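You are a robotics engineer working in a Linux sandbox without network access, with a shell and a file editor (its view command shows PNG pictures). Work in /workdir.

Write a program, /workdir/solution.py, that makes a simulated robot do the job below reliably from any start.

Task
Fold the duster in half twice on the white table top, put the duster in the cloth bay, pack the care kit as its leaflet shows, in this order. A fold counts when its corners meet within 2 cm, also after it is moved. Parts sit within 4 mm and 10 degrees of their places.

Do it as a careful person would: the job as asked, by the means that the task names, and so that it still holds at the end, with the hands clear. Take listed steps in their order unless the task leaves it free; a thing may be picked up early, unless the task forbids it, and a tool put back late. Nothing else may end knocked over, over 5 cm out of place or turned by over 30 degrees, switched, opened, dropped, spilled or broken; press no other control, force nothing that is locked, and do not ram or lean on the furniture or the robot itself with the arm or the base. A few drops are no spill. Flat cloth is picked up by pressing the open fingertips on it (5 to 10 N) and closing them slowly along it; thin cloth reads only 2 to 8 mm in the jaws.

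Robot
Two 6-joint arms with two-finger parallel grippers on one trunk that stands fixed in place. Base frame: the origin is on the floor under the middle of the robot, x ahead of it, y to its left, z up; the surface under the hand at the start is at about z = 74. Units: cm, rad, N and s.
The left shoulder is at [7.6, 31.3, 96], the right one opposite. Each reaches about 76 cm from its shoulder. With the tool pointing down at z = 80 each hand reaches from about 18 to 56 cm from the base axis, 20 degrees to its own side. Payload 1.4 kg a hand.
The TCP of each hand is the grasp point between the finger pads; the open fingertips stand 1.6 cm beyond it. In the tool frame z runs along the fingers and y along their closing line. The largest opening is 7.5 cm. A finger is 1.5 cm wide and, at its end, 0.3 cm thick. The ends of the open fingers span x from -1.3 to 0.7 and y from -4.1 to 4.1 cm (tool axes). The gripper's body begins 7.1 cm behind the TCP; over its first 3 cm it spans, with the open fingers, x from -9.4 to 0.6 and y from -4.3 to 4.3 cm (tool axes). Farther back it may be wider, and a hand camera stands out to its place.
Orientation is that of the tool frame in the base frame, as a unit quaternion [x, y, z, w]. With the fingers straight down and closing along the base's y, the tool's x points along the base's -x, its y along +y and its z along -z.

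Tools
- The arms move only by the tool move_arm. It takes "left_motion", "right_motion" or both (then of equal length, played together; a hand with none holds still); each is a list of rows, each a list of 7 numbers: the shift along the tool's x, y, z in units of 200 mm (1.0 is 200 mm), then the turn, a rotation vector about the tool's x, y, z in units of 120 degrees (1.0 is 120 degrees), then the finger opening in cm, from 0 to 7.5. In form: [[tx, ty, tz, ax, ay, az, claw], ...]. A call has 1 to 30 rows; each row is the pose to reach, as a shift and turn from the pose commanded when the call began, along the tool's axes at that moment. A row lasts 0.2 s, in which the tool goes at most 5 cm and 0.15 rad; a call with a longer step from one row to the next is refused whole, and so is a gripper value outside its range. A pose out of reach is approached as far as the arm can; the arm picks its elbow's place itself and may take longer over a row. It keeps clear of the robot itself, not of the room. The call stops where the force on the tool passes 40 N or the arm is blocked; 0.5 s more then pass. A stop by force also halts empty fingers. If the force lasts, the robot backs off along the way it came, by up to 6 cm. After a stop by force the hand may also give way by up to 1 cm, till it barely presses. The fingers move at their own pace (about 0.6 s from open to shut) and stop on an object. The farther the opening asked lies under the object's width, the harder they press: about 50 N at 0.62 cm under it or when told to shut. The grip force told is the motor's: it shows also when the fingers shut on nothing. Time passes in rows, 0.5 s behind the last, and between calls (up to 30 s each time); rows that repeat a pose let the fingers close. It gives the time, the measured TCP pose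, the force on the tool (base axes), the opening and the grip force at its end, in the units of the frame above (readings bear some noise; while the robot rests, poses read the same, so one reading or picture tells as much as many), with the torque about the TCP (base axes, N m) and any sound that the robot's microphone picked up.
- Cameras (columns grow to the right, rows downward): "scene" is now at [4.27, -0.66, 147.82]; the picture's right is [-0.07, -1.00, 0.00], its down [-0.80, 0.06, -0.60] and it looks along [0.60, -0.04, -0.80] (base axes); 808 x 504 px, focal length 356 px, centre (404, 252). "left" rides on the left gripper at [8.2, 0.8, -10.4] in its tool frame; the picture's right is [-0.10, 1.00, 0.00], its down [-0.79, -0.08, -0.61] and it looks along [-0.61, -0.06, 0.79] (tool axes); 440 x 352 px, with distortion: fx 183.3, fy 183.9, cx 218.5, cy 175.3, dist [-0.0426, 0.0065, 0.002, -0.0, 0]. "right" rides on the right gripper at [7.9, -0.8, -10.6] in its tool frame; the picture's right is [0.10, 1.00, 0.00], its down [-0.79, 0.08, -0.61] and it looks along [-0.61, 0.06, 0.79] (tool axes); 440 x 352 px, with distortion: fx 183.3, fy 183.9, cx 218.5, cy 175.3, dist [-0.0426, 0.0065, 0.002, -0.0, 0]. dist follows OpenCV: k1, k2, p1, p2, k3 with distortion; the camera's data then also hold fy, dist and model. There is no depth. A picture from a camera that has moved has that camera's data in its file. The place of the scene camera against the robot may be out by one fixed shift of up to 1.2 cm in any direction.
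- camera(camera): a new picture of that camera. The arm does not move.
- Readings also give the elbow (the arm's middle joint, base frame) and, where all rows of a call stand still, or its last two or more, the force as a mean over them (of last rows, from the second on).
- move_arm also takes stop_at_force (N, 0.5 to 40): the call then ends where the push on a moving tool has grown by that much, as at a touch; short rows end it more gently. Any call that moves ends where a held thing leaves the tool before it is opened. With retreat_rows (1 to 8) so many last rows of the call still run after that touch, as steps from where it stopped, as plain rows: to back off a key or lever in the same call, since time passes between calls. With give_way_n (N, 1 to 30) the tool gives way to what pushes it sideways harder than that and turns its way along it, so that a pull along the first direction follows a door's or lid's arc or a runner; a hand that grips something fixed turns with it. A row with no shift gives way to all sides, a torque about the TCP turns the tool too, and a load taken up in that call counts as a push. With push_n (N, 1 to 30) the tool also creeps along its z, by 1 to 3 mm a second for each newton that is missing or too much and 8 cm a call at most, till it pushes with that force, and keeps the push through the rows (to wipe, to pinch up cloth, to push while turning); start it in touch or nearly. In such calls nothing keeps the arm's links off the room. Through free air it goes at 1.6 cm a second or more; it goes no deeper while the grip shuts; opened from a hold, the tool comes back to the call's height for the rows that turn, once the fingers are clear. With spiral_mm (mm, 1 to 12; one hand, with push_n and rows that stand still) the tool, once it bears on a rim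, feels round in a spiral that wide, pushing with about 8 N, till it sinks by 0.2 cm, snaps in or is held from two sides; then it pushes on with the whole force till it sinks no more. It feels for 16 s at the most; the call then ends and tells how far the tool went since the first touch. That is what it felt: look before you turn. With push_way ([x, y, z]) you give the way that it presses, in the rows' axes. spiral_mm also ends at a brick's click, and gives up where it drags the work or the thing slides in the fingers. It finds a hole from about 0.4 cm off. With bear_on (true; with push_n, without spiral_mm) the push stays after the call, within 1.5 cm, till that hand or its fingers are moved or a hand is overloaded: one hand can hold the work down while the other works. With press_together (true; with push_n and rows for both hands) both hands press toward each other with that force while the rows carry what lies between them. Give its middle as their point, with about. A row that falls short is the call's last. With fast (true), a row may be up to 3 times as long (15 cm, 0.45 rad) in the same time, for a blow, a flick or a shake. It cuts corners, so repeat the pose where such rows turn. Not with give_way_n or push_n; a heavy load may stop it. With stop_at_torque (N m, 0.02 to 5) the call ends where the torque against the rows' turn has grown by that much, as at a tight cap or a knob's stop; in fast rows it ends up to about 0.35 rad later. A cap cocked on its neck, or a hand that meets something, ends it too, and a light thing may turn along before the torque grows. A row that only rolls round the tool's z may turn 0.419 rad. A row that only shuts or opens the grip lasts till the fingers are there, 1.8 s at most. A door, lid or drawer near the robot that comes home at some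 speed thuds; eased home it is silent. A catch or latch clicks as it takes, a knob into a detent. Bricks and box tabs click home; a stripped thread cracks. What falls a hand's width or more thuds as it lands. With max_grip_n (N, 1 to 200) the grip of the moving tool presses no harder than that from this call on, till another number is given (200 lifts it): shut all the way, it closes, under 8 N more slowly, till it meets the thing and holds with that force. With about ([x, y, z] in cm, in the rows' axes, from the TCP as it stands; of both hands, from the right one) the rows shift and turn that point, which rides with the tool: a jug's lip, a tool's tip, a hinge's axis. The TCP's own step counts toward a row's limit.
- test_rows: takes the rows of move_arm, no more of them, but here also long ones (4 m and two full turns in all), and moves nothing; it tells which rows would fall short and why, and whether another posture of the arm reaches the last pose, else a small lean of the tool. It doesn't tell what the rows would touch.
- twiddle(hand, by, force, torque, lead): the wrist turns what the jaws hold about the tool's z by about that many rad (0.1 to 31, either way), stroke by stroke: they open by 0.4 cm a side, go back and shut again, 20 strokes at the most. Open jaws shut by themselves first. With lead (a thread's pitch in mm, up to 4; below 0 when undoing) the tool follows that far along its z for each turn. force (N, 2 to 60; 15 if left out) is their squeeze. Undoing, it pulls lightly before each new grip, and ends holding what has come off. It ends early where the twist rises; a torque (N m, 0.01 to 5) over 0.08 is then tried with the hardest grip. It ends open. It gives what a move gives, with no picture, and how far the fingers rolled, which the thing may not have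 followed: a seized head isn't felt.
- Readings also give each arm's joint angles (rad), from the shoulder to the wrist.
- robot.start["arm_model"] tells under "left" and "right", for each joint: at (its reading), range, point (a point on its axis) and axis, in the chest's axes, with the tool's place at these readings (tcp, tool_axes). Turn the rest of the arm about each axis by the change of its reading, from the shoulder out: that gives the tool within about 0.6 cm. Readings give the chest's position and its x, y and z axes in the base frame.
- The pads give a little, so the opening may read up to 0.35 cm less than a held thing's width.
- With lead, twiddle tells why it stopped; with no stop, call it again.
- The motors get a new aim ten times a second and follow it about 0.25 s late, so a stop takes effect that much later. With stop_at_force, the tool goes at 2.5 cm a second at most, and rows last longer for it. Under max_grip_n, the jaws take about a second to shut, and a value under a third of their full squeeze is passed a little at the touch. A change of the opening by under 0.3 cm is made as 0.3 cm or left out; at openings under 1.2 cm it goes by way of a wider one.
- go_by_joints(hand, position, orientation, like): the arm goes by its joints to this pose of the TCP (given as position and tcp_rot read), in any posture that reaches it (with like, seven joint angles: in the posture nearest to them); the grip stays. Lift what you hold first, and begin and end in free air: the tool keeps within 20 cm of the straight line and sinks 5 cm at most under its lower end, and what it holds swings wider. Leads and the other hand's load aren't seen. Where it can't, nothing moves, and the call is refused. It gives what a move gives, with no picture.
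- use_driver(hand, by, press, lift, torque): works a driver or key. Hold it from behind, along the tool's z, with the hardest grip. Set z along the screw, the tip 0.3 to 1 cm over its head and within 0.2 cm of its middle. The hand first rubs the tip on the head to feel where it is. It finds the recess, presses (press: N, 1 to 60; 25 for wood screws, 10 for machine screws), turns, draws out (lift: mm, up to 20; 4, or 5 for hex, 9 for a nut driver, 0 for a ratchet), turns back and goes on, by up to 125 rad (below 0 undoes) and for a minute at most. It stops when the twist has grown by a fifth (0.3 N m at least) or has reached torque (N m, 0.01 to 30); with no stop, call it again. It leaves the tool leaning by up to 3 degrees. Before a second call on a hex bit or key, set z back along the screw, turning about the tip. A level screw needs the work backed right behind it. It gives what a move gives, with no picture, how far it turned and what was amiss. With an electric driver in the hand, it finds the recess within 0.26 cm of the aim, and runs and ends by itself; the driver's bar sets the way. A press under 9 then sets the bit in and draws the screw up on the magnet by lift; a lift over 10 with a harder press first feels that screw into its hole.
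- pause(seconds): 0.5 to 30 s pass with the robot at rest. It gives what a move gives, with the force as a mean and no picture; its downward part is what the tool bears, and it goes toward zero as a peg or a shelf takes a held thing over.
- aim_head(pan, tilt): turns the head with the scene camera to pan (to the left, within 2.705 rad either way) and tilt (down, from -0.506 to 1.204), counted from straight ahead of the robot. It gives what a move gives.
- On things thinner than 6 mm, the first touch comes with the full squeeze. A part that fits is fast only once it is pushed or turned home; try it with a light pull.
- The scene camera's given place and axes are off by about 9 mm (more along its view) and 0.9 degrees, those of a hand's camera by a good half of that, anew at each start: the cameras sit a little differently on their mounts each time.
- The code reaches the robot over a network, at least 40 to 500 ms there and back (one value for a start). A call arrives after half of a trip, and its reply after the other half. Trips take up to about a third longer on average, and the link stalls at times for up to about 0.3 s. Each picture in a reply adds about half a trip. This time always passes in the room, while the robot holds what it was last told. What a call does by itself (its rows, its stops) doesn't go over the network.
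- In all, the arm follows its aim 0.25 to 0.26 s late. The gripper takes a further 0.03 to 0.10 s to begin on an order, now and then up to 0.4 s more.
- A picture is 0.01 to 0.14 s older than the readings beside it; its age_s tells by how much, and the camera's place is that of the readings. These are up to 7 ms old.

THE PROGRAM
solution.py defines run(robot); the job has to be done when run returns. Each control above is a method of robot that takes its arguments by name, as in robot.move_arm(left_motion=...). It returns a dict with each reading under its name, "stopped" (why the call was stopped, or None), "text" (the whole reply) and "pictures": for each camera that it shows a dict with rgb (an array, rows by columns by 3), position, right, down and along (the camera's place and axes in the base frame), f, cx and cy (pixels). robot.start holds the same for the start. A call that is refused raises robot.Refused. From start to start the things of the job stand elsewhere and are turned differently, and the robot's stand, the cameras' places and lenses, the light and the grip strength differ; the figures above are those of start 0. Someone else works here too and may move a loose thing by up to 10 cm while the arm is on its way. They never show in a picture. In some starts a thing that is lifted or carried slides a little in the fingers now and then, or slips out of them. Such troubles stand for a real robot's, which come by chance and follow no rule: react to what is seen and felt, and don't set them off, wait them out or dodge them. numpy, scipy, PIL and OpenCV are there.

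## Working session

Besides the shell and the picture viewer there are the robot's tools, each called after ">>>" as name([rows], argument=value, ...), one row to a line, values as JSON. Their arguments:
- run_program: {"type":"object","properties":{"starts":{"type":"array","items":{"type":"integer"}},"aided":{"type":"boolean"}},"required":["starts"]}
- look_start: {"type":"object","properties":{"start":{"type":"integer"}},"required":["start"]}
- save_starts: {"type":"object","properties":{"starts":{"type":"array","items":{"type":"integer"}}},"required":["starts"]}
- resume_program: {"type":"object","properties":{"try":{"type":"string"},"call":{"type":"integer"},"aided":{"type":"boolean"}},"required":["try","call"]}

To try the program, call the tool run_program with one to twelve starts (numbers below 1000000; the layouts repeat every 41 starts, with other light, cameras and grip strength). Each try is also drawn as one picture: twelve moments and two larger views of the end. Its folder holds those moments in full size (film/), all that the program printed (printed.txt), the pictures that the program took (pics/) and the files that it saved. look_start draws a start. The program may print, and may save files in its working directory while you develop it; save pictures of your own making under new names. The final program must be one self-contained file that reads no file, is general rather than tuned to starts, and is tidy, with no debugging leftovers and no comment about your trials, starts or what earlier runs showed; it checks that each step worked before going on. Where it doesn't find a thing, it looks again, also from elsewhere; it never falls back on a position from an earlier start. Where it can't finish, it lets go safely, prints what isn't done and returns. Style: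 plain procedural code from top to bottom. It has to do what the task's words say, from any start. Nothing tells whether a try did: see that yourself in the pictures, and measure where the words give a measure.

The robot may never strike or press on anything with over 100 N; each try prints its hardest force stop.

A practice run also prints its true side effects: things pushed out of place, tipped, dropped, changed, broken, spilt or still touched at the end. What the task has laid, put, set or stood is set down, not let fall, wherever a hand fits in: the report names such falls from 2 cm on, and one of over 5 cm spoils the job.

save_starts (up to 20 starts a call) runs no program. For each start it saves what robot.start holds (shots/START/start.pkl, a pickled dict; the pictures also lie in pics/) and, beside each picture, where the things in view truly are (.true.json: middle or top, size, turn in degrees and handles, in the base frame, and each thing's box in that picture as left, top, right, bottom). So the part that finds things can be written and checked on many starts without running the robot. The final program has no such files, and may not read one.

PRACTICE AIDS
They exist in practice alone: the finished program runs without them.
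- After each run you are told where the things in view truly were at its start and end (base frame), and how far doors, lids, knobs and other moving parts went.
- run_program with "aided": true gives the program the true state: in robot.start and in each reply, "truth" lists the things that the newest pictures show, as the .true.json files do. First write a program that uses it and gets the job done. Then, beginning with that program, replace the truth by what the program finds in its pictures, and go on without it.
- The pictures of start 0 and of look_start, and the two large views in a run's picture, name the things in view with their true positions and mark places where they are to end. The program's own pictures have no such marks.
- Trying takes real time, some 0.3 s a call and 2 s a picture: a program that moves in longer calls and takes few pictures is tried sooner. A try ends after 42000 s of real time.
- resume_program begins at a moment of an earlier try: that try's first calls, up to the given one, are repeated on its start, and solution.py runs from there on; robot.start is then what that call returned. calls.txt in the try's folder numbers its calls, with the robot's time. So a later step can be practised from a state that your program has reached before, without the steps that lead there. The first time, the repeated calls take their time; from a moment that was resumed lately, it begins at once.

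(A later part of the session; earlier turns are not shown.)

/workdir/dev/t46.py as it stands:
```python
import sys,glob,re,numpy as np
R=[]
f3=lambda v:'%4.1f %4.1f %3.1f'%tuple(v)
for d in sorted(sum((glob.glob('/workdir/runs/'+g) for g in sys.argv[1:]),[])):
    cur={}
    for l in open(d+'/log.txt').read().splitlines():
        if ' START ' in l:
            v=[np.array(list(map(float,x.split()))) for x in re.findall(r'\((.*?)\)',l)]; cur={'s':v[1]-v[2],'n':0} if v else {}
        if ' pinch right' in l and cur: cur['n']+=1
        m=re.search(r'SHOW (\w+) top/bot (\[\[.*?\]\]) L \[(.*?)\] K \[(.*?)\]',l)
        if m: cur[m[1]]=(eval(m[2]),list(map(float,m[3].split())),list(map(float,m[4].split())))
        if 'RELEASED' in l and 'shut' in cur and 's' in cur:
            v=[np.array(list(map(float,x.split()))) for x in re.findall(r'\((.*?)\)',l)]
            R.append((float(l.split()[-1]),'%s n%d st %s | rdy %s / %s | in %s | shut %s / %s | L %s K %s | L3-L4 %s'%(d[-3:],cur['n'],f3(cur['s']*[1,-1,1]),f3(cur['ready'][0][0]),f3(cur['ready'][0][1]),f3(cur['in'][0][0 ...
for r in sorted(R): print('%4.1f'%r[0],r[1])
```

```bash
cd /workdir; grep -n -B3 -A8 "REJECTED" runs/214_start105/log.txt | cut -c1-420 | head -40; echo ======; tail -22 runs/214_start105/log.txt | cut -c1-260; echo =====; tail -22 runs/214_start101/log.txt | cut -c1-260; echo ====; sed -n 34,52p runs/214_start104/log.txt | cut -c1-220; echo ====; sed -n 1,60p runs/214_start86/log.txt | cut -c1-160 | grep -v " look "
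```

```text
134- 438.7 is_strip 14.56212043762207 30.2248592376709 0.9557826620470153
135- 438.7 top 36 loop ([[34.6, 6.1, 74.1], [64.0, 4.7, 74.1], [63.6, 4.6, 74.7], [34.6, 6.3, 74.3]], 0.51, 74.8) area 421 [29.4, 0.7, 29.1, 0.3, 29.0, 29.4]
136- 438.7 TURNED (0.2 0.0 0.2) (-0.1 0.4 0.6)
137: 438.7 REJECTED 1 [29.4, 0.7, 29.1, 0.3, 29.0, 29.4]
138- 445.1    PLAY stopped in row 27 (left hand): the arm was blocked (arm near the other arm); the commanded pose is now the measured one ['left hand out of reach, approached as far as the arm can: row 27 (row 27: the arm would meet the other arm; short by 1.1 cm and 0.017 rad)', 'right hand out of reach, approached as far as the arm can: row 27 (row 27: the arm would meet the other arm; short by 1.1 cm and 0.035 ra
139- 462.9    PLAY None ['left hand out of reach, approached as far as the arm can: row 21 (row 21: the arm would meet the other arm; short by 3.0 cm and 0.0 rad)']
140- 462.9 LOST 0.0 0.0 ['work_on_duster', 'start_again', 'turn_strip', 'approach']
141- 469.8 top 37 loop ([[34.6, 6.1, 74.1], [64.0, 4.7, 74.1], [63.6, 4.6, 74.7], [34.6, 6.3, 74.3]], 0.51, 74.8) area 421 [29.4, 0.7, 29.1, 0.3, 29.0, 29.4]
142- 469.8 top 38 trail ([[34.6, 6.1, 74.1], [64.0, 4.7, 74.1], [63.6, 4.6, 74.7], [34.6, 6.3, 74.3]], 0.51, 74.8) area 421 [29.4, 0.7, 29.1, 0.3, 29.0, 29.4]
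143- 469.8 TRAIL
144- 479.7    bear left 0.67 5.4 [-0.19  0.03]
145- 480.9    bear left -0.27 6.7 [-0.18  0.03]
======
 888.5 top 73 loop ([[34.6, 6.2, 74.4], [63.3, 4.6, 74.8], [63.7, 4.6, 74.9], [34.8, 6.1, 75.0]], 0.5, 75.0) area 423 [28.7, 0.4, 28.9, 0.6, 29.1, 28.5]
 888.5 TURNED (-0.1 -0.2 0.6) (0.0 -0.4 0.1)
 888.5 is_strip 14.583208084106445 30.039087295532227 0.9648548252203394
 888.5 START (0.4 0.0 0.1) (-28.5 -0.1 0.2) (-28.7 -0.0 -0.4) max 29.1
 892.5 corner right 0.83 [33.36 -8.19] [0.1 0.1] 0.03 (3, array([ 1.2, 14.2])) 
 896.9    bear right 1.00 7.4 [-0.58  0.19]
 898.0    bear right 0.72 5.8 [-0.52  0.15]
 899.2    bear right 0.61 8.5 [-0.51  0.14]
 900.4    bear right 0.61 6.7 [-0.46  0.12]
 901.5    bear right -1.00 8.1 [-0.43  0.11]
 902.7    bear right -0.48 7.7 [-0.43  0.11]
 907.1    pinch right [36.18 -7.47] open 3.8 down [-0.43  0.11  0.04] got [0.21 2.02 0.15] gap 0.0 (3, [-1.5, 11.2, -1.2])
 908.3 corner right 0.73 [33.46 -8.09] [0.6 0.2] -0.03 (3, array([ 0.8, 14. ])) 
 912.7    bear right 0.59 4.9 [-0.19 -0.04]
 913.8    bear right 0.55 7.3 [-0.14 -0.09]
 915.0    bear right 0.76 9.2 [-0.18 -0.03]
 916.2    bear right -0.12 9.5 [-0.13 -0.08]
 920.7    pinch right [36.8  -7.24] open 4.0 down [-0.13 -0.08  0.1 ] got [0.15 2.75 0.2 ] gap 0.0 (3, [-1.0, 11.7, -1.2])
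 922.0 LOST 0.0 4.22 ['work_on_duster', 'second_fold', 'second_fold', 'take_both_layers', 'take_up']
 926.5 top 76 loop ([[35.3, 7.4, 74.3], [63.4, 4.5, 74.8], [63.8, 4.5, 74.9], [35.5, 7.1, 74.9]], 0.5, 75.2) area 417 [28.3, 0.4, 28.4, 0.7, 28.7, 28.0]
 926.5 Not done: folding the duster and putting it in the cloth bay (time).
 927.8 In the cloth bay: nothing. Packed: pot, tin, bottle, cork, black, brown, yellow, white
=====
 860.2 is_strip 15.235193252563477 30.279584884643555 0.9609874261574768
 875.9    PLAY stopped in row 26 (right hand): the arm was blocked (forearm on the other arm); the commanded pose is now the measured one []
 884.2 top 82 loop ([[35.0, 7.0, 74.1], [63.7, 4.3, 74.1], [63.8, 3.9, 74.5], [34.9, 6.8, 75.4]], 0.52, 75.4) area 438 [28.8, 0.6, 29.1, 1.3, 29.0, 28.9]
 884.2 TURNED (-0.2 0.1 1.3) (-0.4 -0.1 0.4)
 884.2 is_strip 14.932856559753418 30.418169021606445 0.9642331513825545
 884.2 START (0.1 -0.4 0.4) (-28.9 -0.5 1.3) (-28.8 -0.2 0.0) max 29.1
 888.6 corner right 0.83 [31.78 -7.46] [0.  0.1] 0.00 (3, array([ 1.9, 14. ])) 
 893.4    bear right 0.82 7.5 [-0.22  0.11]
 894.7    bear right 0.38 7.0 [-0.13  0.04]
 899.2    pinch right [34.54 -6.94] open 3.8 down [-0.13  0.04  0.33] got [0.08 2.71 0.36] gap 0.0 (3, [-0.2, 11.5, -0.9])
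 900.7 corner right 0.81 [31.78 -7.36] [0.1 0.4] -0.03 (3, array([ 2., 14.])) 
 905.5    bear right 0.75 5.4 [-0.03  0.13]
 906.9    bear right 0.92 8.1 [-0.02  0.13]
 908.2    bear right -1.00 7.6 [0.01 0.09]
 909.5    bear right -0.81 8.4 [-0.03  0.1 ]
 910.7    bear right -1.00 6.8 [-0.06  0.12]
 912.0    bear right 0.10 7.0 [-0.07  0.13]
 916.7    pinch right [34.66 -6.51] open 4.0 down [-0.07  0.13  0.28] got [0.3  2.56 0.37] gap 0.0 (3, [-0.5, 11.5, -1.1])
 918.3 LOST 0.0 4.24 ['work_on_duster', 'second_fold', 'second_fold', 'take_both_layers', 'take_up']
 922.9 top 85 loop ([[35.3, 7.6, 74.1], [63.7, 4.2, 74.1], [63.9, 3.9, 74.5], [35.2, 7.5, 75.3]], 0.51, 75.3) area 438 [28.6, 0.5, 28.9, 1.2, 28.8, 28.7]
 922.9 Not done: folding the duster and putting it in the cloth bay (time).
 924.3 In the cloth bay: nothing. Packed: pot, tin, bottle, cork, black, brown, yellow, white
====
 125.8 in hand 0.75 [-0.19  0.    2.48] [0. 0. 0.] [0. 0. 0.]
 127.4 stood left p [37.07 28.09 79.37] aim [37.06 28.1  79.08] F [-0.3, -0.1, 2.9] T [-0.04, 0.05, 0.0] gap 3.1 49.8 None
 133.1 shift left black pitch 0 cost 1.08 [49.04 20.72 77.  ] [35.75 46.09 77.  ]
 137.2 look black 0.75 [-0.3   0.16 -0.  ] [48.6, 20.5, 77.0]
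 140.2 look black 0.82 [ 0.21 -0.07 -0.  ] [48.6, 20.5, 77.0]
 143.8 gripped left p [48.69 20.79 79.7 ] aim [48.54 20.71 79.55] F [1.8, -0.3, 0.7] T [0.03, 0.02, 0.0] gap 1.83 50.0 None
 143.8 in hand 0.76 [-0.26 -0.    2.71] [0. 0. 0.] [0. 0. 0.]
 145.6    PLAY stopped in row 5 (left hand): the held thing left the tool; the commanded pose is now the measured one []
 148.8 search black 1 0.48 [47.9 24.8 74.9] [47.6, 24.6, 74.9]
 156.3 search black 3 0.78 [47.9 24.8 74.9] [47.6, 24.6, 74.9]
 159.8 shift left white pitch 30 cost 1.77 [62.31 18.   77.  ] [49.25 46.09 77.  ]
 165.3 look white 0.44 [ 0.26 -0.19  0.  ] [62.1, 17.8, 77.0]
 167.9 look white 0.69 [ 0.08 -0.01  0.  ] [62.1, 17.8, 77.0]
 170.1 gripped left p [61.9  18.18 79.25] aim [61.75 17.95 78.95] F [-1.9, 0.3, 0.9] T [0.0, 0.01, -0.01] gap 1.8 49.5 None
 170.1 in hand 0.60 [0.42 0.   2.35] [0. 0. 0.] [0. 0. 0.]
 173.7 in hand 0.74 [0.42 0.   2.35] [0. 0. 0.] [0. 0. 0.]
 175.3 stood left p [48.54 45.91 79.2 ] aim [48.49 45.81 78.95] F [0.4, 0.5, -0.3] T [-0.02, 0.04, -0.02] gap 1.86 21.5 None
 180.4 zone left with []
 180.4 top 12 loop ([[44.4, -7.8, 74.9], [46.9, -21.5, 75.1], [45.6, -10.7, 80.6], [50.1, 3.1, 76.5]], 0.22, 80.9) area 154 [13.9, 12.2, 15.1, 12.4, 6.5, 24.8]
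====
  40.7 caddy 0.8436561213238501 [ 38.39 -49.6   74.  ] table [ 51.45 -17.08] {'black': -9.15, 'brown': -5.45, 'yellow': 5.45, 'white': 9.15}
  40.7 search pot 9 0.80 [28.6 30.3 76.9] [28.3, 30.3, 76.9]
  40.7 search tin 9 0.78 [23.1 -3.2 76.3] [22.9, -3.2, 76.3]
  40.7 search bottle 9 0.67 [32.9 -2.7 79.6] [32.6, -2.7, 79.6]
  40.7 search cork 9 0.82 [48.2  3.1 77.7] [47.9, 3.0, 77.7]
  40.7 search black 9 0.78 [50.6 10.1 77. ] [50.2, 10.1, 77.0]
  40.7 search brown 9 0.76 [61.7 21.9 77. ] [61.2, 21.8, 77.0]
  40.7 search yellow 9 0.81 [38.9 20.4 77. ] [38.6, 20.3, 77.0]
  40.7 search white 9 0.61 [22.8  9.9 77. ] [22.6, 9.9, 77.0]
  40.7 top 1  ([[37.0, -22.6, 74.1], [45.7, -28.6, 74.9], [37.5, -24.2, 78.6], [35.1, -7.2, 74.1]], 0.21, 79.7) area 159 [10.6, 10.0, 17.7, 15.5, 4.8, 23.9]
  40.7 shift caddy 0 0
  56.5 labels [0.66 0.   0.   0.   0.   0.68 0.   0.   0.   0.   1.61 0.   0.06 0.   0.   1.62]
  58.6 shift left bottle pitch 0 cost 0.36 [32.86 -2.69 79.6 ] [36.45 35.92 79.6 ]
  71.7 gripped left p [32.7  -2.51 80.06] aim [32.53 -2.56 80.09] F [0.3, 0.0, 0.8] T [-0.01, 0.0, 0.01] gap 4.11 59.8 None
  71.7 in hand 0.83 [-0.32 -0.    0.48] [0. 0. 0.] [0. 0. 0.]
  75.9 in hand 0.77 [-0.32 -0.    0.48] [0. 0. 0.] [0. 0. 0.]
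  77.6 stood left p [36.23 36.09 79.93] aim [36.14 35.86 79.78] F [-1.1, 0.0, 1.0] T [0.01, 0.03, -0.01] gap 4.11 59.4 None
  83.1 shift left white pitch 0 cost 0.92 [22.83  9.9  77.  ] [45.45 32.92 77.  ]
  94.5 gripped left p [22.55 10.12 79.5 ] aim [22.42 10.19 79.35] F [-0.1, -0.3, 0.9] T [0.02, 0.0, -0.01] gap 1.83 60.2 None
  94.5 in hand 0.29 [-0.35  0.    2.48] [0. 0. 0.] [0. 0. 0.]
  98.4 in hand 0.54 [-0.35  0.    2.48] [0. 0. 0.] [0. 0. 0.]
 100.0 stood left p [45.28 32.9  79.82] aim [45.09 32.89 79.18] F [1.6, -0.1, 4.0] T [0.0, -0.02, -0.02] gap 1.83 25.6 None
 105.5 shift left yellow pitch 0 cost 0.87 [38.87 20.38 77.  ] [36.45 26.92 77.  ]
 115.5 gripped left p [38.69 20.78 79.6 ] aim [38.63 20.84 79.46] F [0.1, -0.7, 0.6] T [-0.04, 0.02, 0.01] gap 1.8 60.4 None
 115.5 in hand 0.71 [-0.31  0.    2.61] [0. 0. 0.] [0. 0. 0.]
 119.0 in hand 0.71 [-0.31  0.    2.61] [-0.16 -0.   -0.03] [ 0.    0.31 -0.01]
 120.9 stood left p [36.12 26.86 79.55] aim [35.96 26.97 79.27] F [-0.8, -0.3, 1.8] T [-0.01, 0.0, -0.01] gap 1.83 25.7 None
 126.8 shift left tin pitch 0 cost 1.94 [23.1 -3.2 76.3] [55.95 32.92 76.3 ]
 146.0 search tin 1 0.77 [23.1 -9.4 76.3] 0.46 [22.6 -9.4 76.9] [22.9, -9.5, 76.3]
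 154.0 search tin 3 0.69 [22.9 -9.4 76.3] 0.41 [ 23.  -10.   76.9] [22.9, -9.5, 76.3]
 167.7 shift left tin pitch 57 cost 3.49 [22.94 -9.43 76.3 ] [55.95 31.42 76.3 ]
 183.2 gripped left p [23.2  -8.89 78.01] aim [23.24 -8.8  78.09] F [2.2, -0.8, 0.1] T [0.04, 0.0, -0.02] gap 5.76 59.7 None
 183.2 in hand 0.53 [0.86 0.   1.88] [0. 0. 0.] [0. 0. 0.]
 191.4 in hand 0.52 [0.86 0.   1.88] [0. 0. 0.] [0. 0. 0.]
 193.0 stood left p [54.79 31.36 78.05] aim [54.85 31.39 77.75] F [-1.4, 0.1, 1.0] T [0.03, 0.04, 0.01] gap 5.76 60.6 None
 200.4 shift left black pitch 10 cost 1.48 [50.64 10.1  77.  ] [27.45 35.92 77.  ]
 210.6 gripped left p [50.35 10.07 79.76] aim [50.34 10.19 79.63] F [0.1, -0.2, -0.6] T [0.02, -0.01, 0.02] gap 1.8 59.9 None
 210.6 in hand 0.80 [0.04 0.   2.76] [0. 0. 0.] [0. 0. 0.]
 214.6 in hand 0.81 [0.04 0.   2.76] [0. 0. 0.] [0. 0. 0.]
 216.3 stood left p [27.04 35.83 79.6 ] aim [27.02 35.8  79.42] F [0.8, -0.5, 0.4] T [0.0, 0.01, 0.04] gap 1.83 25.9 None
 221.5 shift left brown pitch 30 cost 2.30 [61.71 21.91 77.  ] [43.95 26.92 77.  ]
 233.9 gripped left p [61.51 21.95 79.2 ] aim [61.52 21.85 79.23] F [-1.2, 0.2, 0.0] T [-0.01, 0.03, 0.0] gap 1.8 60.4 None
 233.9 in hand 0.82 [0.42 0.   2.33] [0. 0. 0.] [0. 0. 0.]
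 236.3 in hand 0.79 [0.42 0.   2.33] [0. 0. 0.] [0. 0. 0.]
 238.0 stood left p [43.25 27.03 79.18] aim [43.16 26.98 78.93] F [-0.2, -0.2, 0.9] T [-0.01, 0.01, 0.0] gap 1.83 25.4 None
 244.3 zone left with ['cork']
 244.3 top 15 loop ([[37.0, -22.6, 74.1], [45.7, -28.6, 74.9], [37.5, -24.2, 78.6], [35.1, -7.2, 74.1]], 0.21, 79.7) area 159 [10.6, 10.0, 17.7, 15.5, 4.8, 23.9
```

```bash
cd /workdir/dev; sed -n 150,407p a_core.py
```

```text
def pose_for(hand, q):
    links = ((UPPER, q[1]), (FORE, q[1] + q[2] - FORE_BEND), (WRIST_LINK, q[1] + q[2] + q[3]))
    wrist = [SHOULDER_OUT + sum(size * math.sin(a) for size, a in links), 0,
             sum(size * math.cos(a) for size, a in links)]
    turn = rot([0, 0, q[0]])
    R = turn @ wrist_axes([q[1] + q[2] + q[3], q[4], q[5]])
    return BASE[hand] + turn @ wrist - R @ WRIST_IN_TOOL, R


def true_pose(hand, read):
    """Where the tool really is when the motors read this pose."""
    fix = S["fix"][hand]
    return chain(chain(fix["base"], pose_for(hand, joints_for(hand, *read) + fix["joints"])), fix["tool"])


def motor_joints(hand, p, R):
    fix = S["fix"][hand]
    return joints_for(hand, *chain(chain(inverse(fix["base"]), (p, R)), inverse(fix["tool"]))) - fix["joints"]


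def margin(hand, p, R, joints=slice(6)):
    """How far the nearest joint is from its limit at this pose; below zero it is out of reach."""
    q = motor_joints(hand, p, R)
    return float(np.minimum(q - LOW, HIGH - q)[joints].min())


# ---------------------------------------------------------------- moving

def note(reply):
    S["last"] = reply
    for hand in SIDE:
        S["read"][hand] = (np.array(reply[hand + "_position"], float),
                           Rotation.from_quat(reply[hand + "_tcp_rot"]).as_matrix())
        S["pose"][hand] = true_pose(hand, S["read"][hand])
    return reply


def resync(*hands):
    """Takes the pose that a hand has reached as the one commanded."""
    for hand in hands:
        S["sent"][hand], S["aim"][hand] = S["read"][hand], S["pose"][hand]


def other_hand(hand):
    return "left" if hand == "right" else "right"


def gap(hand):
    return S["last"][hand + "_finger_gap"]


def row_of(step, opening):
    return [float(v) for v in (*step[0] / 20, *rotvec(step[1]) / math.radians(120), opening)]


def play(frames, **options):
    """Runs rows given as {hand: (position, axes, opening)}; tells whether all of them ran in full."""
    frames = rows_through(frames, 14.0 if options.get("fast") else 4.6)
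    for first in range(0, len(frames), 30):
        chunk = frames[first:first + 30]
        motions, sent = {}, {}
        for hand in chunk[0]:
            motions[hand + "_motion"] = []
            for p, R, opening in (frame[hand] for frame in chunk):
                sent[hand] = pose_for(hand, motor_joints(hand, p, R))
                motions[hand + "_motion"].append(row_of(chain(inverse(S["sent"][hand]), sent[hand]), opening))
        reply = note(S["robot"].move_arm(**motions, **options))
        whole = not reply["stopped"] and "hand out of reach" not in reply["text"]
        for hand, (p, R, opening) in chunk[-1].items():
            S["grip"][hand], S["sent"][hand], S["aim"][hand] = opening, sent[hand], (p, R)
            if not whole or "push_n" in options or norm(p - S["pose"][hand][0]) > 6:
                resync(hand)
        if not whole:
            print("   PLAY", reply["stopped"], [l for l in reply["text"].split("\n") if "out of reach" in l])  # DEV
            return False
    return True


def rows_through(frames, step=4.6):
    """Fills in rows between frames so that no hand passes the limits of a row."""
    last = {hand: S["aim"][hand] for hand in frames[0]}
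    rows = []
    for frame in frames:
        turns = {hand: rotvec(last[hand][1].T @ frame[hand][1]) for hand in frame}
        count = max(1, *(math.ceil(max(norm(frame[hand][0] - last[hand][0]) / step, norm(turns[hand]) / 0.135))
                         for hand in frame))
        for share in np.arange(1, count + 1) / count:
            rows.append({hand: (last[hand][0] + (p - last[hand][0]) * share,
                                last[hand][1] @ rot(turns[hand] * share), opening)
                         for hand, (p, _, opening) in frame.items()})
        last = {hand: frame[hand][:2] for hand in frame}
    return rows


def reachable_pose(hand, p, angles):
    """The pose with these wrist angles, the fingers leaning outwards as much as the reach needs."""
    for lean in np.arange(0, 1.5, 0.015):
        R = wrist_pose(hand, p, angles - [lean, 0, 0])
        if margin(hand, p, R, slice(1, 4)) > 0.04:
            return R
    return wrist_pose(hand, p, angles)


def frames_along(ways, step=4.0):
    """Frames that take each hand through its list of (position, axes); the hands pass their way points together."""
    last = {hand: (S["aim"][hand][0], wrist_angles(hand, *S["aim"][hand])) for hand in ways}
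    frames = []
    for goals in zip(*ways.values()):
        goals = {hand: (p, wrist_angles(hand, p, R)) for hand, (p, R) in zip(ways, goals)}
        count = max(1, *(math.ceil(max(norm(p - last[hand][0]) / step, np.abs(a - last[hand][1]).max() / 0.115))
                         for hand, (p, a) in goals.items()))
        for share in np.arange(1, count + 1) / count:
            frame = {}
            for hand, (p, angles) in goals.items():
                p0, angles0 = last[hand]
                between = p0 + (p - p0) * share
                frame[hand] = (between, reachable_pose(hand, between, angles0 + (angles - angles0) * share),
                               S["grip"][hand])
            frames.append(frame)
        last = goals
    return frames


def travel(ways, step=4.0, **options):
    return play(frames_along(ways, step), **options)


def accepted(ways):
    """Asks the robot whether the hands could take their ways, from the second pose on, without meeting the robot itself."""
    motions = {hand + "_motion": [row_of(chain(inverse(S["sent"][hand]), pose_for(hand, motor_joints(hand, *pose))),
                                         S["grip"][hand]) for pose in way] for hand, way in ways.items()}
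    for rows in motions.values():
        for before, row in zip(rows, rows[1:]):
            if math.dist(before[3:6], row[3:6]) > 1.5:
                row[3:6] = (row[3:6] - 3 * unit(row[3:6])).tolist()
    short = " ".join(re.findall(r"fall short: row ([\d, ]+)", S["robot"].test_rows(**motions)["text"]))
    return all(row == "1" for row in re.findall(r"\d+", short))


def has_room(hand, pose, spare=0.7):
    """Whether the hand keeps clear of the robot's own body at this pose, with some room to spare."""
    p, R = pose
    if p[0] > 33 or p[2] > 98 and abs(p[1]) > 50:
        return True
    half_rolled = turned((p + [10, 0, 8], R), -0.6 * wrist_angles(hand, p, R)[2])
    return accepted({hand: [half_rolled, (p + [6, 0, 6], R), (p + [0, 0, 3], R), (p - [spare, 0, 0], R)]})


def with_room(hand, pose):
    """The same pose, moved as far ahead as it takes to clear the robot's own body."""
    return next(moved for moved in ((pose[0] + [ahead, 0, 0], pose[1]) for ahead in range(0, 32, 2))
                if has_room(hand, moved))


def straight(hand, p, R=None, step=3.0, rest=0, **options):
    """Moves in a straight line without changing the lean for the sake of reach."""
    frame = {hand: (np.asarray(p, float), S["aim"][hand][1] if R is None else R, S["grip"][hand])}
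    return play(rows_through([frame], step) + [frame] * rest, **options)


def set_grip(hands, openings, **options):
    return play([{hand: (*S["aim"][hand], opening) for hand in hands} for opening in openings], **options)


def park(*hands):
    """Lifts the hands and takes them to the sides, out of the scene camera's way."""
    ways = {}
    for hand in hands:
        p, R = S["aim"][hand]
        rest = (np.array([22.0, 52.0 * SIDE[hand], 100.0]), tool(0.9 * SIDE[hand], 0.1))
        if norm(p - rest[0]) > 3:
            up = with_room(hand, (at(p, max(p[2], 94.0)), R))
            ways[hand] = [up, (np.array([max(up[0][0], 30.0), up[0][1], up[0][2]]), R) if abs(p[1]) < 44 else up, rest]
    if ways and not travel(ways):
        for hand, way in ways.items():
            if not travel({hand: [(S["aim"][hand][0] + [6, 0, 3], S["aim"][hand][1]), way[-1]]}):
                regain_posture(hand, way[-1])


def regain_posture(hand, pose):
    """Takes an arm that is stuck, as with its elbow bent the wrong way, to this pose by its joints."""
    q = motor_joints(hand, *pose)
    p, R = pose_for(hand, q)
    try:
        note(S["robot"].go_by_joints(hand=hand, position=p.tolist(), like=np.insert(q, 2, 0.0).tolist(),
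                                     orientation=Rotation.from_matrix(R).as_quat().tolist()))
    except S["robot"].Refused as refusal:
        print("The arm cannot be moved by its joints:", refusal)
    resync(hand)


# ---------------------------------------------------------------- cameras

def camera_of(shot):
    axes = np.array([shot["right"], shot["down"], shot["along"]], float).T
    return {"pose": (np.array(shot["position"], float), Rotation.from_matrix(axes).as_matrix()),
            "f": np.array([shot["f"], shot.get("fy", shot["f"])], float),
            "c": np.array([shot["cx"], shot["cy"]], float),
            "dist": np.array(shot.get("dist", np.zeros(5)), float), "rgb": np.asarray(shot["rgb"], np.uint8)}


def raw_picture(name):
    reply = S["robot"].camera(camera=name)
    S["truth"] = {t["name"]: t for t in reply.get("truth", [])}  # DEV
    return dict(camera_of(reply["pictures"][name]), name=name, gap=gap(name) if name in SIDE else None)


def calibrated(cam):
    """The same picture with the camera's true pose; of a hand's camera also with the tool's pose at that moment."""
    fix = S["fix"][cam["name"]]
    if cam["name"] == "scene":
        return dict(cam, pose=nudged(cam["pose"], fix))
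    held_at = true_pose(cam["name"], chain(cam["pose"], inverse(fix["told mount"])))
    return dict(cam, pose=chain(held_at, fix["mount"]), tool=held_at)


def picture(name):
    return calibrated(raw_picture(name))


def distort(xy, k):
    x, y = xy[..., 0], xy[..., 1]
    r2 = np.minimum(x * x + y * y, 3.5)
    radial = 1 + r2 * (k[0] + r2 * (k[1] + r2 * k[4]))
    return np.stack([x * radial + 2 * k[2] * x * y + k[3] * (r2 + 2 * x * x),
                     y * radial + k[2] * (r2 + 2 * y * y) + 2 * k[3] * x * y], -1)


def project(cam, points):
    q = (np.asarray(points, float) - cam["pose"][0]) @ cam["pose"][1]
    return distort(q[..., :2] / np.maximum(q[..., 2:], 0.01), cam["dist"]) * cam["f"] + cam["c"]


def sights(cam, pixels):
    """The unit rays through these pixels in the camera's own axes."""
    seen = (np.asarray(pixels, float) - cam["c"]) / cam["f"]
    xy = seen.copy()
    for _ in range(8):
        xy += seen - distort(xy, cam["dist"])
    return unit(np.concatenate([xy, np.ones_like(xy[..., :1])], -1))


def on_plane(cam, pixels, z):
    p, R = cam["pose"]
    rays = sights(cam, pixels) @ R.T
    return p + rays * ((z - p[2]) / np.minimum(rays[..., 2], -1e-3))[..., None]


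def sample(image, pixels, outside=None):
    """The image's values at these pixels; beyond its border outside, or else the border's."""
    pixels = np.clip(pixels, -1e4, 1e4).astype(np.float32)
    flat = pixels.reshape(-1, 2)
    padded = np.zeros((-(-len(flat) // 256) * 256, 2), np.float32)
    padded[:len(flat)] = flat
    border = cv2.BORDER_REPLICATE if outside is None else cv2.BORDER_CONSTANT
    values = cv2.remap(image, padded.reshape(-1, 256, 2), None, cv2.INTER_LINEAR, borderMode=border,
                       borderValue=[outside or 0] * 4)
    return values.reshape(-1, *image.shape[2:])[:len(flat)].reshape(pixels.shape[:-1] + image.shape[2:])
```

```bash
cd /workdir; grep -h -o "zone left with.*" runs/21*/log.txt runs/20*/log.txt | sort | uniq -c; grep -l "zone left with \['" runs/2*/log.txt; cd dev; python3 t46.py '21[1234]*' 2>&1 | cut -c1-170 | tail -60
```

```text
      1 zone left with ['cork']
     35 zone left with []
runs/214_start86/log.txt
 0.7 101 n1 st -0.3 -0.2 0.3 | rdy  0.8 -0.0 1.4 /  0.9  0.6 1.2 | in  1.0 -0.1 1.3 | shut  3.4 -0.0 4.2 /  3.3  0.3 2.6 | L  3.6  4.5 2.4 K  5.7  8.5 8.7 | L3-L4  0.7 -0
 0.9 t95 n1 st  0.2 -0.5 0.2 | rdy  1.1 -0.6 1.0 /  0.6  0.2 1.0 | in  1.1 -0.7 1.0 | shut  2.1 -0.3 3.3 /  2.5  0.1 2.4 | L  3.5  4.1 2.2 K  6.5  8.1 9.0 | L3-L4  0.8  0
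 1.0 t99 n1 st  0.3 -0.5 0.3 | rdy  0.9 -0.1 0.8 /  0.7  0.3 0.9 | in  0.9 -0.1 0.7 | shut  3.2 -0.3 3.7 /  3.4  0.1 3.0 | L  3.6  4.5 2.4 K  6.0  8.3 8.8 | L3-L4  0.4 -0
 1.1 t91 n1 st  0.8 -0.0 1.2 | rdy  1.2 -1.3 2.1 /  0.4 -1.3 1.5 | in  2.1 -1.2 3.0 | shut  2.9 -1.1 3.8 /  2.1 -1.1 2.9 | L  3.2  3.4 2.0 K  5.2  7.8 9.0 | L3-L4  0.7 -0
 1.3 109 n1 st -0.6 -0.1 0.7 | rdy  0.5 -0.8 1.4 /  0.8 -0.3 0.8 | in  0.5 -0.9 1.1 | shut  2.8 -0.6 4.3 /  3.3 -0.4 3.0 | L  3.5  4.0 2.5 K  6.0  7.8 8.9 | L3-L4  1.3 -0
 1.3 t95 n1 st -0.2 -0.0 0.9 | rdy  0.2  0.6 1.3 /  0.1  0.4 0.4 | in  0.4  0.4 1.2 | shut  2.2  0.0 3.6 /  1.9 -0.1 3.0 | L  3.4  4.9 2.1 K  5.8  8.5 8.9 | L3-L4  0.7  0
 1.6 112 n1 st -0.3  0.1 0.2 | rdy  0.8  1.4 1.7 /  1.2  1.3 1.4 | in  1.2  2.6 2.5 | shut  2.7  2.0 4.2 /  2.6  1.8 2.3 | L  3.7  6.0 2.3 K  6.6  8.4 8.9 | L3-L4  0.3 -0
 1.7 109 n1 st -0.2 -0.3 0.6 | rdy  0.8 -0.8 1.4 /  0.8 -0.2 0.4 | in  0.9 -0.9 1.4 | shut  3.3 -0.4 4.0 /  1.8  0.7 2.1 | L  3.5  4.6 2.4 K  6.2  7.8 8.9 | L3-L4  1.4  0
 1.8 104 n1 st  0.9 -0.8 0.8 | rdy  1.9 -0.5 0.3 /  1.0 -0.3 0.1 | in  1.9 -0.6 0.3 | shut  2.2 -0.3 2.1 /  1.3  1.8 1.8 | L  3.3  4.0 2.2 K  5.8  7.4 8.7 | L3-L4  0.7 -0
 1.8 t99 n1 st  0.3 -0.3 0.5 | rdy  0.9  0.2 0.6 /  0.6  0.9 0.1 | in  1.1 -0.0 0.7 | shut  3.6  0.9 3.7 /  3.3  0.9 3.1 | L  3.5  5.4 2.6 K  5.7  8.6 9.1 | L3-L4  0.1 -0
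 2.1 101 n1 st -0.7 -0.2 0.3 | rdy  0.2  0.3 1.6 /  0.9  0.6 1.2 | in  1.0 -0.1 2.0 | shut  3.2  1.0 4.8 /  2.7  1.0 2.5 | L  3.4  4.9 2.3 K  5.8  8.7 9.0 | L3-L4  0.8 -0
 2.3 104 n2 st -1.2 -0.4 0.2 | rdy  0.2 -1.8 1.4 /  1.3 -1.4 1.1 | in  0.4 -1.9 1.3 | shut  2.7 -1.4 4.3 /  2.6 -0.9 1.7 | L  2.7  2.7 2.1 K  5.6  7.1 8.8 | L3-L4  2.2 -0
 2.6 t86 n1 st  1.2  0.4 0.9 | rdy  1.5  1.7 1.5 / -0.2 -0.2 0.4 | in  1.6  1.8 1.9 | shut  1.0  1.9 2.2 /  0.5  0.1 2.2 | L  1.6  4.5 1.7 K  5.7  7.9 8.5 | L3-L4 -1.2  1
 2.7 104 n1 st  0.6  0.6 1.3 | rdy  1.6  1.3 2.8 / -0.0  0.2 0.7 | in  2.0  1.6 3.1 | shut  1.7  1.5 3.2 /  0.3  1.3 2.1 | L  2.5  4.7 2.0 K  5.6  8.3 8.8 | L3-L4  0.3  1
 2.8 t91 n1 st  0.5 -1.6 1.0 | rdy  0.7  0.1 1.3 /  0.4  1.1 0.1 | in  0.7  0.2 1.3 | shut  2.1  0.7 3.1 / -0.2  2.9 1.1 | L  2.9  5.5 2.1 K  5.2  8.7 8.6 | L3-L4  1.9 -0
 3.5 t82 n1 st -0.2  0.1 0.1 | rdy -0.3  0.8 1.5 /  1.0 -0.5 1.8 | in  0.9  2.9 2.3 | shut  0.7  2.8 3.6 /  1.7  0.3 1.6 | L  2.3  4.5 1.3 K  5.6  7.5 9.1 | L3-L4  3.0  1
 3.8 t99 n1 st -0.2 -0.0 0.5 | rdy  1.0  1.0 3.2 /  0.5 -0.5 0.7 | in  2.0  1.9 3.3 | shut  1.8  2.3 4.0 /  1.9 -0.1 3.1 | L  3.2  4.6 2.0 K  6.1  8.1 9.1 | L3-L4  0.1  3
 4.1 101 n5 st -0.4  0.2 0.4 | rdy -0.2 -0.4 3.9 / -0.8  0.1 3.4 | in  0.4 -1.2 4.6 | shut -0.6  0.7 4.7 / -0.7  1.0 4.4 | L  1.4  2.3 1.8 K  5.3  6.2 9.3 | L3-L4  0.8  0
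 4.4 105 n1 st  0.2 -0.3 0.5 | rdy  1.6  2.0 2.1 /  0.8  0.0 0.9 | in  3.6  1.2 2.6 | shut  3.5  2.8 2.4 /  2.4 -0.3 2.4 | L  3.7  4.4 2.2 K  6.3  8.1 8.9 | L3-L4 -0.4  4
 6.4 t92 n4 st -0.9 -0.1 0.1 | rdy -0.0  2.7 3.4 /  1.3 -1.3 1.3 | in  1.1  3.9 4.2 | shut  1.6  3.9 5.0 /  2.8 -0.4 2.3 | L  3.7  3.5 2.1 K  5.7  6.3 9.0 | L3-L4  1.1  4
 7.6 109 n3 st -0.6  0.2 -0.1 | rdy -0.5 -0.0 3.3 /  0.9 -3.2 0.6 | in  0.6  0.6 3.0 | shut  0.7  0.6 4.8 /  2.7 -2.8 1.9 | L  2.6  1.5 1.9 K  5.0  5.2 9.1 | L3-L4  3.3  
16.8 t91 n2 st  0.5 -2.3 0.0 | rdy  0.3  2.7 0.0 /  0.5  5.1 0.0 | in  3.4  2.6 0.9 | shut  3.0  3.1 2.3 / -0.4  6.0 0.3 | L  3.8  3.9 1.2 K  6.4  8.2 8.9 | L3-L4 11.9 -9
```

```bash
cd /workdir/dev; grep -n "^def " d_parts.py; sed -n '/^def shift_part/,/^def [a-z_]*(/p' d_parts.py | head -70
```

```text
8:def find_table(view):
14:def block(low, high):
20:def obstacles(without=()):
34:def distances(points, thing):
43:def clearance(points, things):
47:def hand_points(opening):
56:def placed(points, pose):
60:def table_spots(step, border):
65:def is_upright(pose):
69:def search_part(name, views, near=None, stands=False):
92:def overviews(spot, hand=None):
107:def locate(name):
129:def check_parts():
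150:def grasp_of(name, pitch, crosswise):
159:def variants(name, pose):
166:def tool_on(pose, grasp):
172:def behind_plate(held_at, point):
179:def easiest(hand, options, grasp, opening, things, limit=math.inf):
201:def plan_move(hand, name, goals, pitches, without=()):
219:def standing_places(name, hand, wanted, allowed):
232:def lying_places(name, hand):
243:def way_over(hand, goal, load=None):
258:def go_over(hand, goal, load=None):
262:def settle(hand, goal, step=2.0):
271:def closer_look(name, view, pose, radius):
284:def take(plan):
315:def centred(name, held):
322:def is_loaded(hand):
326:def holds(plan):
330:def let_go_of(plan, by=1.6):
337:def in_hand(plan, view, held):
353:def carry(plan, held, goal):
367:def stand(plan, held):
382:def shift_part(hand, name, wanted, allowed, may_lie=False):
415:def pocket_pose(name):
421:def pocket_goals(name):
427:def pockets_in_reach(shift):
443:def locate_caddy():
458:def push_caddy(wall, towards, yaw, pitch, distance):
474:def slide_caddy_sideways(y):
482:def bring_pockets_in_reach():
492:def read_labels():
503:def leaving_out(view, clouds):
513:def above_foam(name):
517:def packed_clouds():
521:def unhidden(view, name, point):
530:def caddy_from(view):
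544:def height_in_pocket(name, view):
568:def entry_way(name, goal, lean):
577:def leans_for(plan, held, goal):
589:def line_up(plan, held, seat, lean):
610:def insert(plan, held):
640:def lower_load(hand):
647:def put_back(plan, held):
664:def handy(spots):
669:def is_seated(name):
683:def pack(name):
712:def survey_things(views):
def shift_part(hand, name, wanted, allowed, may_lie=False):
    """Stands the part elsewhere, first moving a part that is in the way or turning it as it lies. Tells whether there
    was a way to try."""
    pitches = (-45, -30, -15, 0, 10, 20, 30, 40, 48, 53, 57, 58.5, 63)
    goals = standing_places(name, hand, wanted, allowed)
    plan = plan_move(hand, name, goals, pitches)
    loose = [other for other in S["parts"] if other != name and other not in S["packed"]]
    unhindered = plan or plan_move(hand, name, goals, pitches, loose)
    if plan is None and unhindered:
        cloud, spot = placed(hand_points(OPEN), tool_on(unhindered["start"], unhindered["grasp"])), S["parts"][name][0]
        for other in sorted(loose, key=lambda other: distances(cloud, obstacles()[other]).min())[:3]:
            goals = standing_places(other, hand, S["table"] + [-15, 48], lambda spots: (
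                np.linalg.norm(spots[:, None] - cloud[::8, :2], axis=2).min(1) > 8) & (spots[:, 1] > spot[1]))
            plan = plan or plan_move(hand, other, goals, pitches)
    if plan is None and may_lie and not is_upright(S["parts"][name]):
        plan = plan_move(hand, name, lying_places(name, hand), (-60, -75, -90, -105, -120, 75, 90, 110))
    if plan is None:
        return False
    if hand == "left" and S["aim"]["right"][0][1] > -25 or hand == "right" and S["aim"]["left"][0][1] < 45:
        park(other_hand(hand))
    print("shift", hand, plan["name"], "pitch %.0f cost %.2f" % (np.degrees(plan["pitch"]), plan["cost"]), plan["start"][0], plan["goal"][0])  # DEV
    held = take(plan)
    if held is None or not stand(plan, held):
        put_back(plan, held)
    return True


# ---------------------------------------------------------------- packing

POCKET_PITCHES = (0, 5, 10, 15, 20, -8, -15)
LAST_BIT = 1.05


def pocket_pose(name):
```

```bash
cd /workdir/dev; sed -n 14,66p d_parts.py; sed -n 145,262p d_parts.py; grep -n '"cork"' c_see.py; cat mock.py | head -60
```

```text
def block(low, high):
    """An obstacle (pose, half sizes, is round) that is square to the base frame."""
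    low, high = np.array(low, float), np.array(high, float)
    return ((low + high) / 2, np.eye(3)), (high - low) / 2, False


def obstacles(without=()):
    """Everything that a hand has to keep off, by name."""
    x, y = S["table"]
    things = {name: (pose, PARTS[name]["size"] / 2, PARTS[name]["round"]) for name, pose in S["parts"].items()}
    things["caddy"] = (raised(S["caddy"], 1.55), np.append(CADDY_HALF, 1.55), False)
    things["bay"] = (chain(S["caddy"], (np.array([BAY_X, 0, 2.0]), np.eye(3))), np.array([11.0, 11.0, 2.0]), False)
    things["plate"] = block((-20, -PLATE[1], 78), PLATE - [0.5, 0, 0.5])
    things["leaflet"] = block((x + 8, y - 54, 70), (x + 34, y + 1, 101))
    things["next table"] = block((0, y + 61, 70), (x + 40, y + 120, 78))
    if S["duster"] is not None:
        things["duster"] = S["duster"]
    return {name: thing for name, thing in things.items() if name not in without}


def distances(points, thing):
    (p, R), half, is_round = thing
    q = (points - p) @ R
    over = np.abs(q) - half
    if is_round:
        over = np.stack([np.hypot(q[..., 0], q[..., 1]) - half[0], over[..., 2]], -1)
    return np.linalg.norm(np.maximum(over, 0), axis=-1) + np.minimum(over.max(-1), 0)


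def clearance(points, things):
    return min(float(distances(points, thing).min()) for thing in things.values())


def hand_points(opening):
    """Points on the fingers, the gripper's body and its camera, in tool axes."""
    body = [[-4.4 + 5 * math.cos(a), 5 * math.sin(a), z] for a in np.arange(10) * math.pi / 5
            for z in (-7.1, -10.0, -14.0, -18.0)]
    rail = [[x, y, -7.1] for x in (0.6, -2.0, -4.5, -7.0) for y in np.linspace(-7, 7, 7)]
    camera = [[8.6 + x, y, -11.4 + z] for x in (-1.7, 1.7) for y in (-2.2, 0, 2.2) for z in (-1.7, 1.7)]
    return np.vstack([finger_points(opening, 1), finger_points(opening, -1), body, rail, camera, [[4.0, 0, -11.0]]])


def placed(points, pose):
    return pose[0] + points @ pose[1].T


def table_spots(step, border):
    x, y = S["table"]
    return grid((max(x - 34 + border, 17), y - 59 + border), (x + 34 - border, y + 59 - border), step)


def is_upright(pose):
    return pose[1][2, 2] > 0.95
# The light wax sticks are carried with the fingers told to close by only this much more.
GENTLY = 0.25
GRIP_HEIGHT = {"pot": 5.2, "tin": 4.65, "bottle": 6.2, "cork": 6.0, **{stick: 5.7 for stick in STICKS}}


def grasp_of(name, pitch, crosswise):
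    """The tool's pose in the part's frame, and how wide the part is between the fingers.
    At full stretch only the fingertips take it."""
    size, R = PARTS[name]["size"], tool(math.pi / 2 * crosswise, pitch)
    short = 0.22 * size[crosswise] * (pitch > 1.0)
    pad = at(-short * heading(math.pi / 2 * crosswise), GRIP_HEIGHT[name] - 1.0 - size[2] / 2)
    return (pad - R @ [-0.3, 0, 1.0], R), size[1 - crosswise]


def variants(name, pose):
    """The poses in which the part looks the same."""
    count = 24 if PARTS[name]["round"] else 2 if name == "cork" else 4
    ends = [pose] if PARTS[name]["round"] or is_upright(pose) else [pose, (pose[0], pose[1] @ rot([math.pi, 0, 0]))]
    return [turned(end, 2 * math.pi * k / count) for end in ends for k in range(count)]


def tool_on(pose, grasp):
    """The tool's pose for this grasp of a part at pose, with the fingertips kept off the table."""
    held_at = chain(pose, grasp)
    return raised(held_at, max(0.0, TABLE_Z + 0.35 - placed(finger_points(2, 1), held_at)[:, 2].min()))


def behind_plate(held_at, point):
    """Whether the robot's plate hides the point from the camera of a hand at this pose."""
    eye = placed(np.array([8.0, 0, -10.5]), held_at)
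    x, y, _ = eye + (point - eye) * (eye[2] - PLATE[2]) / (eye[2] - point[2])
    return eye[2] > PLATE[2] and x < PLATE[0] + 1.2 and abs(y) < PLATE[1]


def easiest(hand, options, grasp, opening, things, limit=math.inf):
    """Of (cost, part's pose) options the cheapest at which the hand can hold the part, clear of everything."""
    ranked = []
    for cost, pose in options:
        held_at = tool_on(pose, grasp)
        q = motor_joints(hand, *held_at)
        spare = min((q - LOW).min(), (HIGH - q).min())
        if spare > 0.04 and abs(held_at[1][2, 1]) < 0.15:
            ranked.append((cost + 0.25 * abs(q[5]) + 0.3 * abs(q[4]) + 2 * max(0.0, 0.3 - spare), pose, held_at))
    best, points = None, hand_points(opening)
    for cost, pose, held_at in sorted(ranked, key=lambda entry: entry[0]):
        if cost >= limit:
            break
        cloud = placed(points, held_at)
        room = min(clearance(cloud, things), cloud[:, 2].min() - TABLE_Z + 0.5)
        cost += 0.8 * max(0.0, 1.5 - room)
        cost += 0.4 * behind_plate(held_at, pose[0] - 2 * UP)
        if room > 0.3 and cost < limit and has_room(hand, held_at):
            best, limit = (cost, pose), cost
    return best


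def plan_move(hand, name, goals, pitches, without=()):
    """The best way for a hand to take the part and set it at one of the (cost, pose) goals, or None."""
    things, best = obstacles((name, "duster", *without)), None
    starts = [(0.0, pose) for pose in variants(name, S["parts"][name])]
    if PARTS[name]["round"] and is_upright(starts[0][1]):
        starts.append((0.0, (starts[0][1][0], rot([0, 0, bearing(hand, starts[0][1][0])]))))
    for pitch in sorted(np.radians(pitches), key=abs):
        for crosswise in (0, 1) if name == "cork" else (0,):
            grasp, width = grasp_of(name, pitch, crosswise)
            limit = (best["cost"] if best else math.inf) - abs(pitch)
            start = easiest(hand, starts, grasp, min(width + 2.0, OPEN), things, limit)
            goal = start and easiest(hand, goals, grasp, width + 0.8, things, limit - start[0])
            if goal:
                best = {"hand": hand, "name": name, "cost": abs(pitch) + start[0] + goal[0], "grasp": grasp,
                        "width": width, "start": start[1], "goal": goal[1], "pitch": pitch}
    return best


def standing_places(name, hand, wanted, allowed):
    """(cost, pose) for standing the part on free table at one of the allowed spots, cheaper near wanted."""
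    spots = table_spots(1.5, 5.5)
    spots = spots[allowed(spots) & (spots[:, 0] > 27) & (np.linalg.norm(spots - BASE[hand][:2], axis=1) < 56)]
    places = np.column_stack([spots, np.full(len(spots), TABLE_Z + 2)])
    room = np.min([distances(places, thing) for thing in obstacles((name,)).values()], 0) - PARTS[name]["size"][0] / 2
    costs = np.where(room > 2.0, 0.06 * np.linalg.norm(spots - wanted, axis=1) + 0.3 * np.maximum(0, 6 - room), np.inf)
    order = [i for i in np.argsort(costs) if np.isfinite(costs[i])]
    z = TABLE_Z + PARTS[name]["size"][2] / 2
    return [(costs[i], (at(spots[i], z), rot([0, 0, bearing(hand, spots[i]) + turn])))
            for i in order[:16] + order[16::len(order) // 25 + 1] for turn in (0, 0.75, -0.75, math.pi / 2, -math.pi / 2)]


def lying_places(name, hand):
    """(cost, pose) for laying a fallen part down with its top more or less towards the hand's column, ready to be
    stood up."""
    p, R = S["parts"][name]
    places = standing_places(name, hand, np.array([36.0, 6 * SIDE[hand]]), lambda spots: spots[:, 0] > 30)[:80:10]
    return [(cost + abs(off), pose) for cost, (spot, _) in places for off in (0, 1.2, -1.2, 1.6, -1.6) for pose in variants(
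        name, (at(spot, p[2]), rot([0, 0, bearing(hand, spot) + math.pi + off - angle_of(R[:, 2])]) @ R))]


# ---------------------------------------------------------------- moving a part

def way_over(hand, goal, load=None):
    """The hand's way to goal: empty over the top of everything, with a load (its points) as low as is safe."""
    points, things = hand_points(S["grip"][hand]), obstacles()
    points = points if load is None else np.vstack([points, load])
    ends = (S["aim"][hand], goal)
    for level in np.arange(TABLE_Z + (13 if load is None else 2.5), TABLE_Z + 15, 1.5):
        way = [raised(pose, max(0.0, level - placed(points, pose)[:, 2].min())) for pose in ends]
        way[1:1] = [(at([30, pose[0][1]], pose[0][2]), pose[1]) for pose in way
                    if pose[0][0] < 29 and abs(pose[0][1]) < 48 and norm(goal[0][:2] - ends[0][0][:2]) > 6]
        frames = frames_along({hand: way}, 2.0)[len(frames_along({hand: way[:1]}, 2.0)):]
        if all(clearance(placed(points, frame[hand][:2]), things) > 1.4 for frame in frames):
            break
    return [raised(ends[0], 1.0), with_room(hand, way[0]), *way[1:-1], with_room(hand, way[-1]), goal]


def go_over(hand, goal, load=None):
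    return travel({hand: way_over(hand, goal, load)})


def settle(hand, goal, step=2.0):
7:           "amber": (0.46, 0.58, -1.0, 0.11, 0.23, 0.5), "cork": (0.245, 0.375, -0.45, 0.06, 0.08, 0.5),
63:         "cork": box_shape((5.7, 2.7, 7.5), "cork"),
250:        period = math.pi if name == "cork" else math.pi / 2
255:            for down in ((0, 1) if name == "cork" else (0,))]
"""Ideal arms without cloth, to run code paths offline. usage: from mock import *; M=load(run,tag)"""
import os,pickle,glob,importlib.util,numpy as np,math,sys
from scipy.spatial.transform import Rotation
def load(run,tag):
    os.makedirs('/tmp/mock',exist_ok=True); os.chdir('/tmp/mock')
    spec=importlib.util.spec_from_file_location('sol','/workdir/solution.py'); M=importlib.util.module_from_spec(spec); spec.loader.exec_module(M)
    import builtins; M.print=builtins.print
    S=M.S; S.update(pickle.load(open(f'/workdir/runs/{run}/state_{tag}.pkl','rb')))
    class Robot:
        class Refused(Exception): pass
        def __init__(s): s.pose=dict(S['sent']); s.gap={h:7.5 for h in M.SIDE}; s.t=0; s.low=9
        def reply(s,text=''):
            r={'time':s.t,'stopped':None,'text':text}
            for h,(p,R) in s.pose.items():
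                r.update({h+'_position':p,h+'_tcp_rot':Rotation.from_matrix(R).as_quat(),h+'_finger_gap':max(s.gap[h],0.2),h+'_ft_force':[0,0,7.],h+'_wrist_torque':[0,0,0.],h+'_gripper_force':0})
            return r
        def move_arm(s,**k):
            for h in M.SIDE:
                rows=k.get(h+'_motion')
                if not rows: continue
                assert len(rows)<=30
                p0=s.pose[h]; last=p0
                for i,r in enumerate(rows):
                    p=M.chain(p0,(np.array(r[:3])*20,M.rot(np.array(r[3:6])*math.radians(120))))
                    assert M.norm(p[0]-last[0])<=(15 if k.get('fast') else 5) and M.norm(M.rotvec(last[1].T@p[1]))<=0.15,(h,i,M.norm(p[0]-last[0]),M.norm(M.rotvec(last[1].T@p[1])))
                    q=M.joints_for(h,*p); m=np.minimum(q-M.LOW,M.HIGH-q)
                    if m.min()<0: print('LIMIT',h,p[0].round(1),m.round(2),[f.name for f in __import__('traceback').extract_stack()][-6:-2])
                    last=p
                s.pose[h]=last; s.gap[h]=rows[-1][6]; n=len(rows)
            s.t+=0.2*n+0.8
            return s.reply()
        def test_rows(s,**k): return s.reply()
        def pause(s,seconds): return s.reply()
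    S['robot']=Robot(); M.note(S['robot'].reply())
    V={h:pickle.load(open(glob.glob(f'/workdir/runs/081_start19/v*_one{h}.pkl')[0],'rb'))['view'] for h in M.SIDE}
    def picture(name):
        if name=='scene': return dict(V['left'],name='scene')
        return dict(V[name],pose=M.chain(S['pose'][name],S['fix'][name]['mount']),tool=S['pose'][name],gap=M.gap(name))
    M.picture=picture
    M.corner_in=lambda view,corner,reach,z=0:dict(corner,blunt=False,fit=.8)
    return M
def outline_of(M,middle,angle,length,width):
    c=np.array([[1,1],[-1,1],[-1,-1],[1,-1],[1,1]])*[length/2,width/2]@M.rot([0,0,angle])[:2,:2].T+middle
    return np.vstack([np.linspace(a,b,round(M.norm(b-a)/0.25),endpoint=False) for a,b in zip(c,c[1:])])
```

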